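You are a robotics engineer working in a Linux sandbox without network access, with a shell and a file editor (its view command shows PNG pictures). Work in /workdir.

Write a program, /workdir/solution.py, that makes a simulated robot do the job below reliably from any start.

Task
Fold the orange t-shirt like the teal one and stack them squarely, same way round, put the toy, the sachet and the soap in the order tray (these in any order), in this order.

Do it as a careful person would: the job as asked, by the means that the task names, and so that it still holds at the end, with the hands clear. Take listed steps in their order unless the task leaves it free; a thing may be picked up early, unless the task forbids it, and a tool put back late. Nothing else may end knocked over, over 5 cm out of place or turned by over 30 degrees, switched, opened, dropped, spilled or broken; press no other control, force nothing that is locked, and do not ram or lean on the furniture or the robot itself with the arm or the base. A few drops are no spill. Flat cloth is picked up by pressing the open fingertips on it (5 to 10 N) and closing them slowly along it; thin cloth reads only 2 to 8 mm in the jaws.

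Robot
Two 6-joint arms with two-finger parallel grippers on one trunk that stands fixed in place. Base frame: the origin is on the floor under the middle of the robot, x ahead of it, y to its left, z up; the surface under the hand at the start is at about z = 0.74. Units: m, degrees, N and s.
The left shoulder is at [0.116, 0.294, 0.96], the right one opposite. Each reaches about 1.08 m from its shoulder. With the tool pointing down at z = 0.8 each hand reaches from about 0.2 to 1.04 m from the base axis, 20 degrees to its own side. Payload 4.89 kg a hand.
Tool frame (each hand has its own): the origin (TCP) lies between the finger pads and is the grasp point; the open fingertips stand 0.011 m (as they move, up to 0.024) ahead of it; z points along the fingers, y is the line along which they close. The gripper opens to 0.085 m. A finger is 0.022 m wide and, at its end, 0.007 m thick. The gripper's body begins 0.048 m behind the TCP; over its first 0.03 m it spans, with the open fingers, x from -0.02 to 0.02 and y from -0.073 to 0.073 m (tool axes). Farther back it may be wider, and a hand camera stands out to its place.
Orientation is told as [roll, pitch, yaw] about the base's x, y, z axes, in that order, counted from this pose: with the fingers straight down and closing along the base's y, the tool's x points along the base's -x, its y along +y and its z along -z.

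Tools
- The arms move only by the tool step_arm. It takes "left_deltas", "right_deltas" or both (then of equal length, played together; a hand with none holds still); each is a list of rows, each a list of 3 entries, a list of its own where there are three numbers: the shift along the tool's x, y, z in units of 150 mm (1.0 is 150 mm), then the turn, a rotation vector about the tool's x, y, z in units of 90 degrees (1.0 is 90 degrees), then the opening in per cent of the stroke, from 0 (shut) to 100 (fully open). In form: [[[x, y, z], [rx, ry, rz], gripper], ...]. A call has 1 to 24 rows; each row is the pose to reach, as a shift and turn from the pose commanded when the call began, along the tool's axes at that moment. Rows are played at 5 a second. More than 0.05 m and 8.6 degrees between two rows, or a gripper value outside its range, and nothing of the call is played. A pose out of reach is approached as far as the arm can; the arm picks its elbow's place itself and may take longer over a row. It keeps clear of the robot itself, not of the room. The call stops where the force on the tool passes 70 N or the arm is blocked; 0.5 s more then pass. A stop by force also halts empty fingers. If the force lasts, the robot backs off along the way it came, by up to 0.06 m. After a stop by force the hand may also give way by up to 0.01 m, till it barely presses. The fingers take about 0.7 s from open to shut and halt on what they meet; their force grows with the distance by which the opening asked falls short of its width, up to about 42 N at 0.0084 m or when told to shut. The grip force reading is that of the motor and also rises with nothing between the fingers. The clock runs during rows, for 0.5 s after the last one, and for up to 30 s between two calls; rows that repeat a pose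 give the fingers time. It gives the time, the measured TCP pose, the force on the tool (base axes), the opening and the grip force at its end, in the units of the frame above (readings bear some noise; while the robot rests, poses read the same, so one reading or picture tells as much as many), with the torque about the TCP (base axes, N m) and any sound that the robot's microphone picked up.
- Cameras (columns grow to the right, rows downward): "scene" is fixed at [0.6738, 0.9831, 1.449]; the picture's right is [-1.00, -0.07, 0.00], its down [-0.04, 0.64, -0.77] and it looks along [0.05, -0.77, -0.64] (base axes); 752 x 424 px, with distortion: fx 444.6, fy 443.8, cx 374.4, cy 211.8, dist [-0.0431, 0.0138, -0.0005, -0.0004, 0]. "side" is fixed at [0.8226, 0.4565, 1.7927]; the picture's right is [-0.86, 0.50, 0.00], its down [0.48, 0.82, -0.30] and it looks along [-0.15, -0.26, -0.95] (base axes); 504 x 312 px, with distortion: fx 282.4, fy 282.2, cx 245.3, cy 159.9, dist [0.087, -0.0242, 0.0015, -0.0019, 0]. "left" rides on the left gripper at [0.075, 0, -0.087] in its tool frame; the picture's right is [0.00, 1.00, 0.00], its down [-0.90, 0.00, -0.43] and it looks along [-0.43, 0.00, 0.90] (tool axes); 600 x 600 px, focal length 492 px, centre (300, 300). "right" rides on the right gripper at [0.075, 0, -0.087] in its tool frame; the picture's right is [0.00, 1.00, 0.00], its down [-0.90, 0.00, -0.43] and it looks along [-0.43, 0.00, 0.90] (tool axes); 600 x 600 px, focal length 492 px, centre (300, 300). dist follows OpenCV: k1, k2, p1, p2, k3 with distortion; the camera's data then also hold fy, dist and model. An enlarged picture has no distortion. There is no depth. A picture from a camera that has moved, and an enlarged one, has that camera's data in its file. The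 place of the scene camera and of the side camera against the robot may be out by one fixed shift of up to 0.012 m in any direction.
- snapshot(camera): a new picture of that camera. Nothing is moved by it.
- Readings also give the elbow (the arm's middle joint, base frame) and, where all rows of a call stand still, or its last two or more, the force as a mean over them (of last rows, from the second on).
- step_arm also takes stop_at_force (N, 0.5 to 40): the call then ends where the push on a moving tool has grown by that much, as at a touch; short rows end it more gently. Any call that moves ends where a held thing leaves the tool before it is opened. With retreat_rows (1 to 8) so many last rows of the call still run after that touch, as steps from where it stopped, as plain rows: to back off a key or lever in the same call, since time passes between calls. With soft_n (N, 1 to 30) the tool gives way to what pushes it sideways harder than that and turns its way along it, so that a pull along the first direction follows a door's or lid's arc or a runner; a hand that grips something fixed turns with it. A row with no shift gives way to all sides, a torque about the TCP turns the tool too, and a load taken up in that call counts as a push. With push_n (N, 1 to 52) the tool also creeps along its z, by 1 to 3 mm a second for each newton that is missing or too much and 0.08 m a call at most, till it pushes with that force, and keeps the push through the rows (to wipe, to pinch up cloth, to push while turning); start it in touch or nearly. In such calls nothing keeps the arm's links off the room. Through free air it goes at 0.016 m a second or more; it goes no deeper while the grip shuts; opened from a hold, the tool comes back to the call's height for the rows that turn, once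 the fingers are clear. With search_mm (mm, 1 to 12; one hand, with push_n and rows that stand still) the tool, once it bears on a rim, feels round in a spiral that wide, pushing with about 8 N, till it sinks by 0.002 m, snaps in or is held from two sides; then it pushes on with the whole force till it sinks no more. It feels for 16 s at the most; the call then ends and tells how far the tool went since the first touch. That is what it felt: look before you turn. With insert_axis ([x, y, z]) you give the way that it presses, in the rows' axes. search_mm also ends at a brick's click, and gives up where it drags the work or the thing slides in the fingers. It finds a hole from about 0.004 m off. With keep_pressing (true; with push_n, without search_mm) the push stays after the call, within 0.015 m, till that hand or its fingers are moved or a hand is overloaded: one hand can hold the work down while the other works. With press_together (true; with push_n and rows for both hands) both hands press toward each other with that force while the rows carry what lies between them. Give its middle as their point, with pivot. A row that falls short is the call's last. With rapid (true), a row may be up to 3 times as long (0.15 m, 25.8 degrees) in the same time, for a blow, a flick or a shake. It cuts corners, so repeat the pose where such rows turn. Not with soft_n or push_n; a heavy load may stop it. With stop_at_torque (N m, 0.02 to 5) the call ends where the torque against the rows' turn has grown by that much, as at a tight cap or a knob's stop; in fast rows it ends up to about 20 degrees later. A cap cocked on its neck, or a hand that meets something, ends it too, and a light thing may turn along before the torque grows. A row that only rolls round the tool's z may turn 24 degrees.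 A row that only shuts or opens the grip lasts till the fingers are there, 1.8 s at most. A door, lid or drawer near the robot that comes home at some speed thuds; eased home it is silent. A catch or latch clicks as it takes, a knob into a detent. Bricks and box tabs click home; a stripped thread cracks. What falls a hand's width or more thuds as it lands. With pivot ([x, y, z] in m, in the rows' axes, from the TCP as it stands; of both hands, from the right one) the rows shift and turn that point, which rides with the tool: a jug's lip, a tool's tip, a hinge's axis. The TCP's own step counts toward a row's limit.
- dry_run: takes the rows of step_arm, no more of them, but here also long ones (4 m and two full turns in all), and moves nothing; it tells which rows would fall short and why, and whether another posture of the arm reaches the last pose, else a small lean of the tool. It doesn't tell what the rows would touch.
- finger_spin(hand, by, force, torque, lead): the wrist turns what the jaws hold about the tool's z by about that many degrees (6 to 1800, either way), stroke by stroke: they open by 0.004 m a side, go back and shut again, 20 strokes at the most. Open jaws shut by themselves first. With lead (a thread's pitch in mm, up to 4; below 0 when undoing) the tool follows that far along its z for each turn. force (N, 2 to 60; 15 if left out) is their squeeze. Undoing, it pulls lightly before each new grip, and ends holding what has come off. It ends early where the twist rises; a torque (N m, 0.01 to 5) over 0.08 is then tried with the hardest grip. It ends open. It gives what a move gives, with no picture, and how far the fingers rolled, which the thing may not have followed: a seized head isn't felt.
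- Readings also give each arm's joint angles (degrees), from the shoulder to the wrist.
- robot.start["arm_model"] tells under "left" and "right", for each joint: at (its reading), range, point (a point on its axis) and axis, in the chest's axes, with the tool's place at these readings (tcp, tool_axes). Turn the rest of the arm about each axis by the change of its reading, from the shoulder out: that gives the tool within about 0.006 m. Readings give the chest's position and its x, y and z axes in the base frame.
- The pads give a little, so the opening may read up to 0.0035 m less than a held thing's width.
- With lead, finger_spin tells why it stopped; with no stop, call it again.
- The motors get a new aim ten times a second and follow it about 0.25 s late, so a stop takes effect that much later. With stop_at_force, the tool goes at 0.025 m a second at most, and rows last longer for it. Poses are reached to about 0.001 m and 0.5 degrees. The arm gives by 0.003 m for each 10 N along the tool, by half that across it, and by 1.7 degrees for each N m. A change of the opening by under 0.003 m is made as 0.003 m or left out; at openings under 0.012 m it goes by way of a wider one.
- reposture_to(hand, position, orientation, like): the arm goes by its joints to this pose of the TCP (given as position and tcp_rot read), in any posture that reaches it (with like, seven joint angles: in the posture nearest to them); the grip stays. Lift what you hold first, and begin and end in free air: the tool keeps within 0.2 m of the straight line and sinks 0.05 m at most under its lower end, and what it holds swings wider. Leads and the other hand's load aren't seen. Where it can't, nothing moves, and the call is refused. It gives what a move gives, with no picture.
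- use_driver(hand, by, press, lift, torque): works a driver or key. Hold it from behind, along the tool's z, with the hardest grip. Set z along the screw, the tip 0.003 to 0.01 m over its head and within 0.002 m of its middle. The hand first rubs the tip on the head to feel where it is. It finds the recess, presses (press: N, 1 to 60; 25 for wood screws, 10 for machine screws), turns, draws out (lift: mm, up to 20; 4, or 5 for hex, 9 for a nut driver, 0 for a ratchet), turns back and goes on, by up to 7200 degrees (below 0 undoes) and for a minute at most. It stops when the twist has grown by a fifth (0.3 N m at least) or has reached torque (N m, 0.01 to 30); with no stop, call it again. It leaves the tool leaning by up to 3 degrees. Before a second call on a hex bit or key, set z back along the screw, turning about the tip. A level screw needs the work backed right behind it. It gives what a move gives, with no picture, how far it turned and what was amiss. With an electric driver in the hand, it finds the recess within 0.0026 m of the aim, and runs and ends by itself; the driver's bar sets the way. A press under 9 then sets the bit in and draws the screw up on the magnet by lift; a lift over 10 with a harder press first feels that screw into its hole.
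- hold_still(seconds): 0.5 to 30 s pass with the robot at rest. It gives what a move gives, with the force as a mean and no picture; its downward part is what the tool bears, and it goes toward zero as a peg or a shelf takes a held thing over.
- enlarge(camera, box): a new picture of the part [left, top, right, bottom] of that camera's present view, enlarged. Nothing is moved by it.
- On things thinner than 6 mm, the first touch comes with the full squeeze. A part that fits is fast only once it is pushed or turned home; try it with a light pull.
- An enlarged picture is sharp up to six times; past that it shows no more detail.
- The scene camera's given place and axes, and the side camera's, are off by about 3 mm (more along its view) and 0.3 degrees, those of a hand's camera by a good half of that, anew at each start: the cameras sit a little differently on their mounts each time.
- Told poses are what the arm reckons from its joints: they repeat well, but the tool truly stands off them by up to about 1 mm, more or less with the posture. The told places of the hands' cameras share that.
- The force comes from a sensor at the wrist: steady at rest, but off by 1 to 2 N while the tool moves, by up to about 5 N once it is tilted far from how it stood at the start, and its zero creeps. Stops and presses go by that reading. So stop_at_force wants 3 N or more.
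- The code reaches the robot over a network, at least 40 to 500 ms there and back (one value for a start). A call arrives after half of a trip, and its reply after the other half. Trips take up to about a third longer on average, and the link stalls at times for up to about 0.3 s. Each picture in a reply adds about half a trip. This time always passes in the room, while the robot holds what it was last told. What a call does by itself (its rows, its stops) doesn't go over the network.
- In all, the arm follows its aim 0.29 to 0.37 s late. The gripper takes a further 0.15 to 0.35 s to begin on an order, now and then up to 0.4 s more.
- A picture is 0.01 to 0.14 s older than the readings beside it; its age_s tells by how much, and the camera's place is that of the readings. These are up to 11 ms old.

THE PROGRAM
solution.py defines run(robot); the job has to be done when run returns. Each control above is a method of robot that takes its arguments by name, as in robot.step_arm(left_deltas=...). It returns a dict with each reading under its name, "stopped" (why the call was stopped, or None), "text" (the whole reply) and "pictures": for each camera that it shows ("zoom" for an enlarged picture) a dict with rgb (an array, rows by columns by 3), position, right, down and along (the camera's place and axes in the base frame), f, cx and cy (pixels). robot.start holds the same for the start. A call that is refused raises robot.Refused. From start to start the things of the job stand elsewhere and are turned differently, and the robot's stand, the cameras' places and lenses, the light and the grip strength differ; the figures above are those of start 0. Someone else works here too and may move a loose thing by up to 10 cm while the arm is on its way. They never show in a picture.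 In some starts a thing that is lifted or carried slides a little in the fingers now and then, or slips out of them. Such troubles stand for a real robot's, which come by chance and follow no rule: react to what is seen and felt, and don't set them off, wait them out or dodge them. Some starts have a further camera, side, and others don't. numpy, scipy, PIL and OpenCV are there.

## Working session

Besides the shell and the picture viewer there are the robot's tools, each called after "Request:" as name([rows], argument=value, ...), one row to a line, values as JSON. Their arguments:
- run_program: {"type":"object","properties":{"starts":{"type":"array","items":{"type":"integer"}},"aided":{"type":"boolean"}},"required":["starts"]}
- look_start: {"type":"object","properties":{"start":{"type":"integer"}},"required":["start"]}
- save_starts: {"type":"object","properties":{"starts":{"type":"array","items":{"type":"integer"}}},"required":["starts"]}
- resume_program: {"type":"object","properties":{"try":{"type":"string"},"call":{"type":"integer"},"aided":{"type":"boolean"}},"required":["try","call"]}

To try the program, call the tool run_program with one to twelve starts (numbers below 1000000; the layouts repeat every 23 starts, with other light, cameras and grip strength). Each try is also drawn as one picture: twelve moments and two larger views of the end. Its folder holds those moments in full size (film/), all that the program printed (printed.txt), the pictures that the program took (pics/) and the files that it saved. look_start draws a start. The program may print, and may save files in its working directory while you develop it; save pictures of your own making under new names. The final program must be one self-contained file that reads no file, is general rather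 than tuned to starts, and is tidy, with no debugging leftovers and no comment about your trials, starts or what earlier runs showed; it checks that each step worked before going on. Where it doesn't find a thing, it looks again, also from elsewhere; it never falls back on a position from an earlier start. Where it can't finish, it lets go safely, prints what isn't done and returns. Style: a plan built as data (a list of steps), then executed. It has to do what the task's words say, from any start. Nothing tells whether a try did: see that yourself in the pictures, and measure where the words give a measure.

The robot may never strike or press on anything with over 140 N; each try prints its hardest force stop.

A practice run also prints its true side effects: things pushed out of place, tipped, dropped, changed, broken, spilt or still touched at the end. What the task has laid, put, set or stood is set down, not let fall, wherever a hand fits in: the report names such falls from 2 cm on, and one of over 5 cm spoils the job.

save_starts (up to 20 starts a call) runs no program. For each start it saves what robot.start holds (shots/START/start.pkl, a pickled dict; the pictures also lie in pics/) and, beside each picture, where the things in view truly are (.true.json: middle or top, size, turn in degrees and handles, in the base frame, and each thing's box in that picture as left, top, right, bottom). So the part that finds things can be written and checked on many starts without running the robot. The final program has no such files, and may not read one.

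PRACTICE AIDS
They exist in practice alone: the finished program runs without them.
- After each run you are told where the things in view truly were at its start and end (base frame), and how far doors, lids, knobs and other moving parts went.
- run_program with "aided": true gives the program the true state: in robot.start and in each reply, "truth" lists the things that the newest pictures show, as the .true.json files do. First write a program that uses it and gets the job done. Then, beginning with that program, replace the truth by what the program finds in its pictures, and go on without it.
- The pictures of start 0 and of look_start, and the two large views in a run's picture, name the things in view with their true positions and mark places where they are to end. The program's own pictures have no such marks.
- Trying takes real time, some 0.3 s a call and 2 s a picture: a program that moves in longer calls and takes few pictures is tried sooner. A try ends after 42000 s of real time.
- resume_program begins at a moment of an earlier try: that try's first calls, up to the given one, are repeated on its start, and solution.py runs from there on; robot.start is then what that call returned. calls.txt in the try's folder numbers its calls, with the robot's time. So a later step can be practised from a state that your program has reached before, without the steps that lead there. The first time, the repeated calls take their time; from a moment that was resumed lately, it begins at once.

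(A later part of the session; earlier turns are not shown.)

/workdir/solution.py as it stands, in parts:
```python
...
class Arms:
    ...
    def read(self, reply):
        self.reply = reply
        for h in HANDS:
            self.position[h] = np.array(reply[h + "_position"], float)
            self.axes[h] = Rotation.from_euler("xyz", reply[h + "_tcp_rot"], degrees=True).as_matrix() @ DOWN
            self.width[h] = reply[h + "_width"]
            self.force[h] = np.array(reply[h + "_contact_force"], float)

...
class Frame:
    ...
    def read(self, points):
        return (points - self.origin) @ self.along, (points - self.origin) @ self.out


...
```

View /workdir/dev/s019.png

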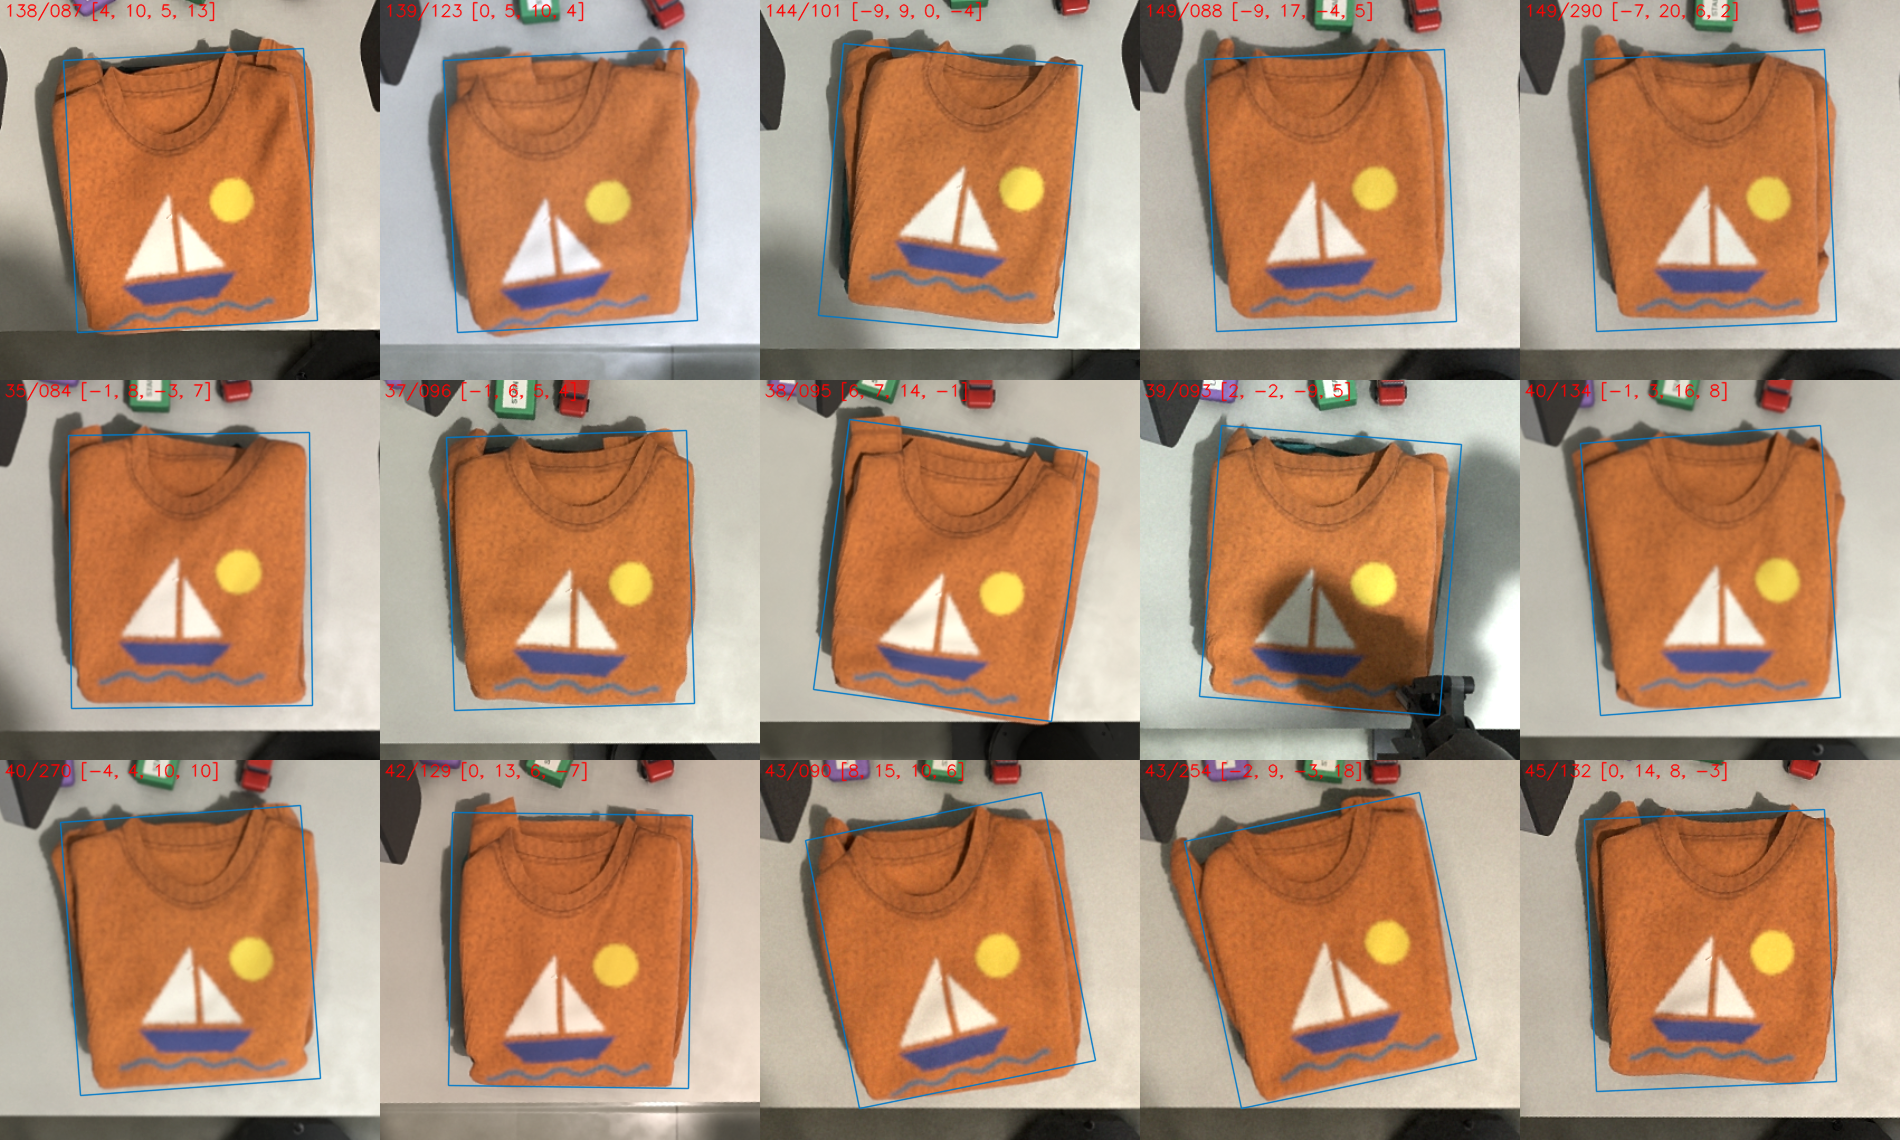

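View /workdir/dev/s018.png

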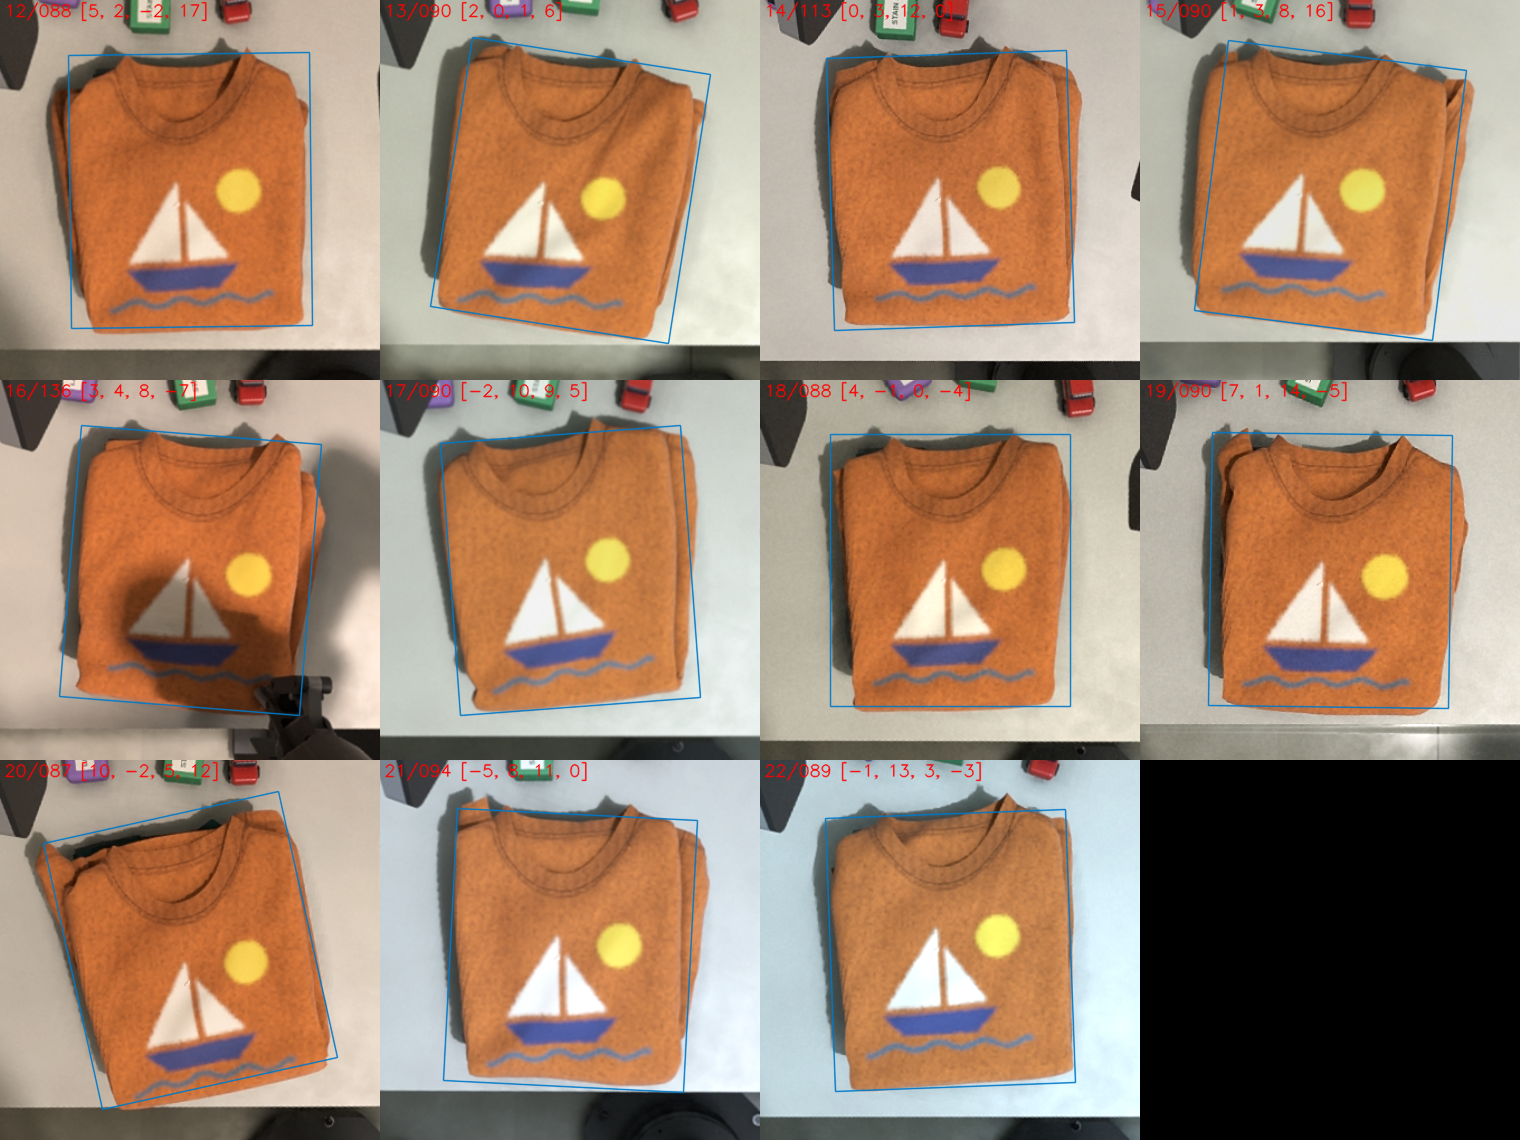

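```bash
cd /workdir; cp dev/solution_018.py solution.py; rm -rf src; cp -r src_018 src; cmp solution.py dev/solution_018.py && echo same; python3 -c "import ast;ast.parse(open('solution.py').read());print('parses')"; grep -n "log(\|open(\|truth\|imwrite\|pickle\|print(" solution.py; grep -n "#" solution.py | grep -v "# ------"; for d in runs/018_start*; do echo "$d: $(cat $d/printed.txt | tr '\n' ';')"; done; ls runs/018_start12
```

```text
same
parses
382:    shade = np.log(rgb.max(2).astype(np.float32) + 8)
425:        shade = np.log(self.rgb[..., 0].astype(np.float32) + 8)
1472:        print("while letting go: %s" % trouble)
1480:        print("%s: %s" % (step.words, trouble))
1496:            print("%s: %s" % (step.words, trouble))
1513:    print("not done: " + "; ".join(undone) if undone else "all done")
284:# Hue range in degrees, least saturation and least brightness (0 to 1).
327:# Length and width of a thing, and the heights over the table between which its colour shows.
849:# The shirt's pattern: how far its points lie from the middle line, and how far from the hem.
1300:# Where in the tray each of the goods is wanted, from its middle: away from the robot, and to the left.
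1443:        self.edge, self.near, self.left = 0.42, 0.48, 0.12      # the free part of the table, until it is measured
runs/018_start12: all done;
runs/018_start13: all done;
runs/018_start14: all done;
runs/018_start15: all done;
runs/018_start16: put the soap in the tray: the fingers met something beside the soap;all done;
runs/018_start17: all done;
runs/018_start18: all done;
runs/018_start19: all done;
runs/018_start20: all done;
runs/018_start21: all done;
runs/018_start22: all done;
calls.txt
film
film.png
pics
printed.txt
solution.py
```

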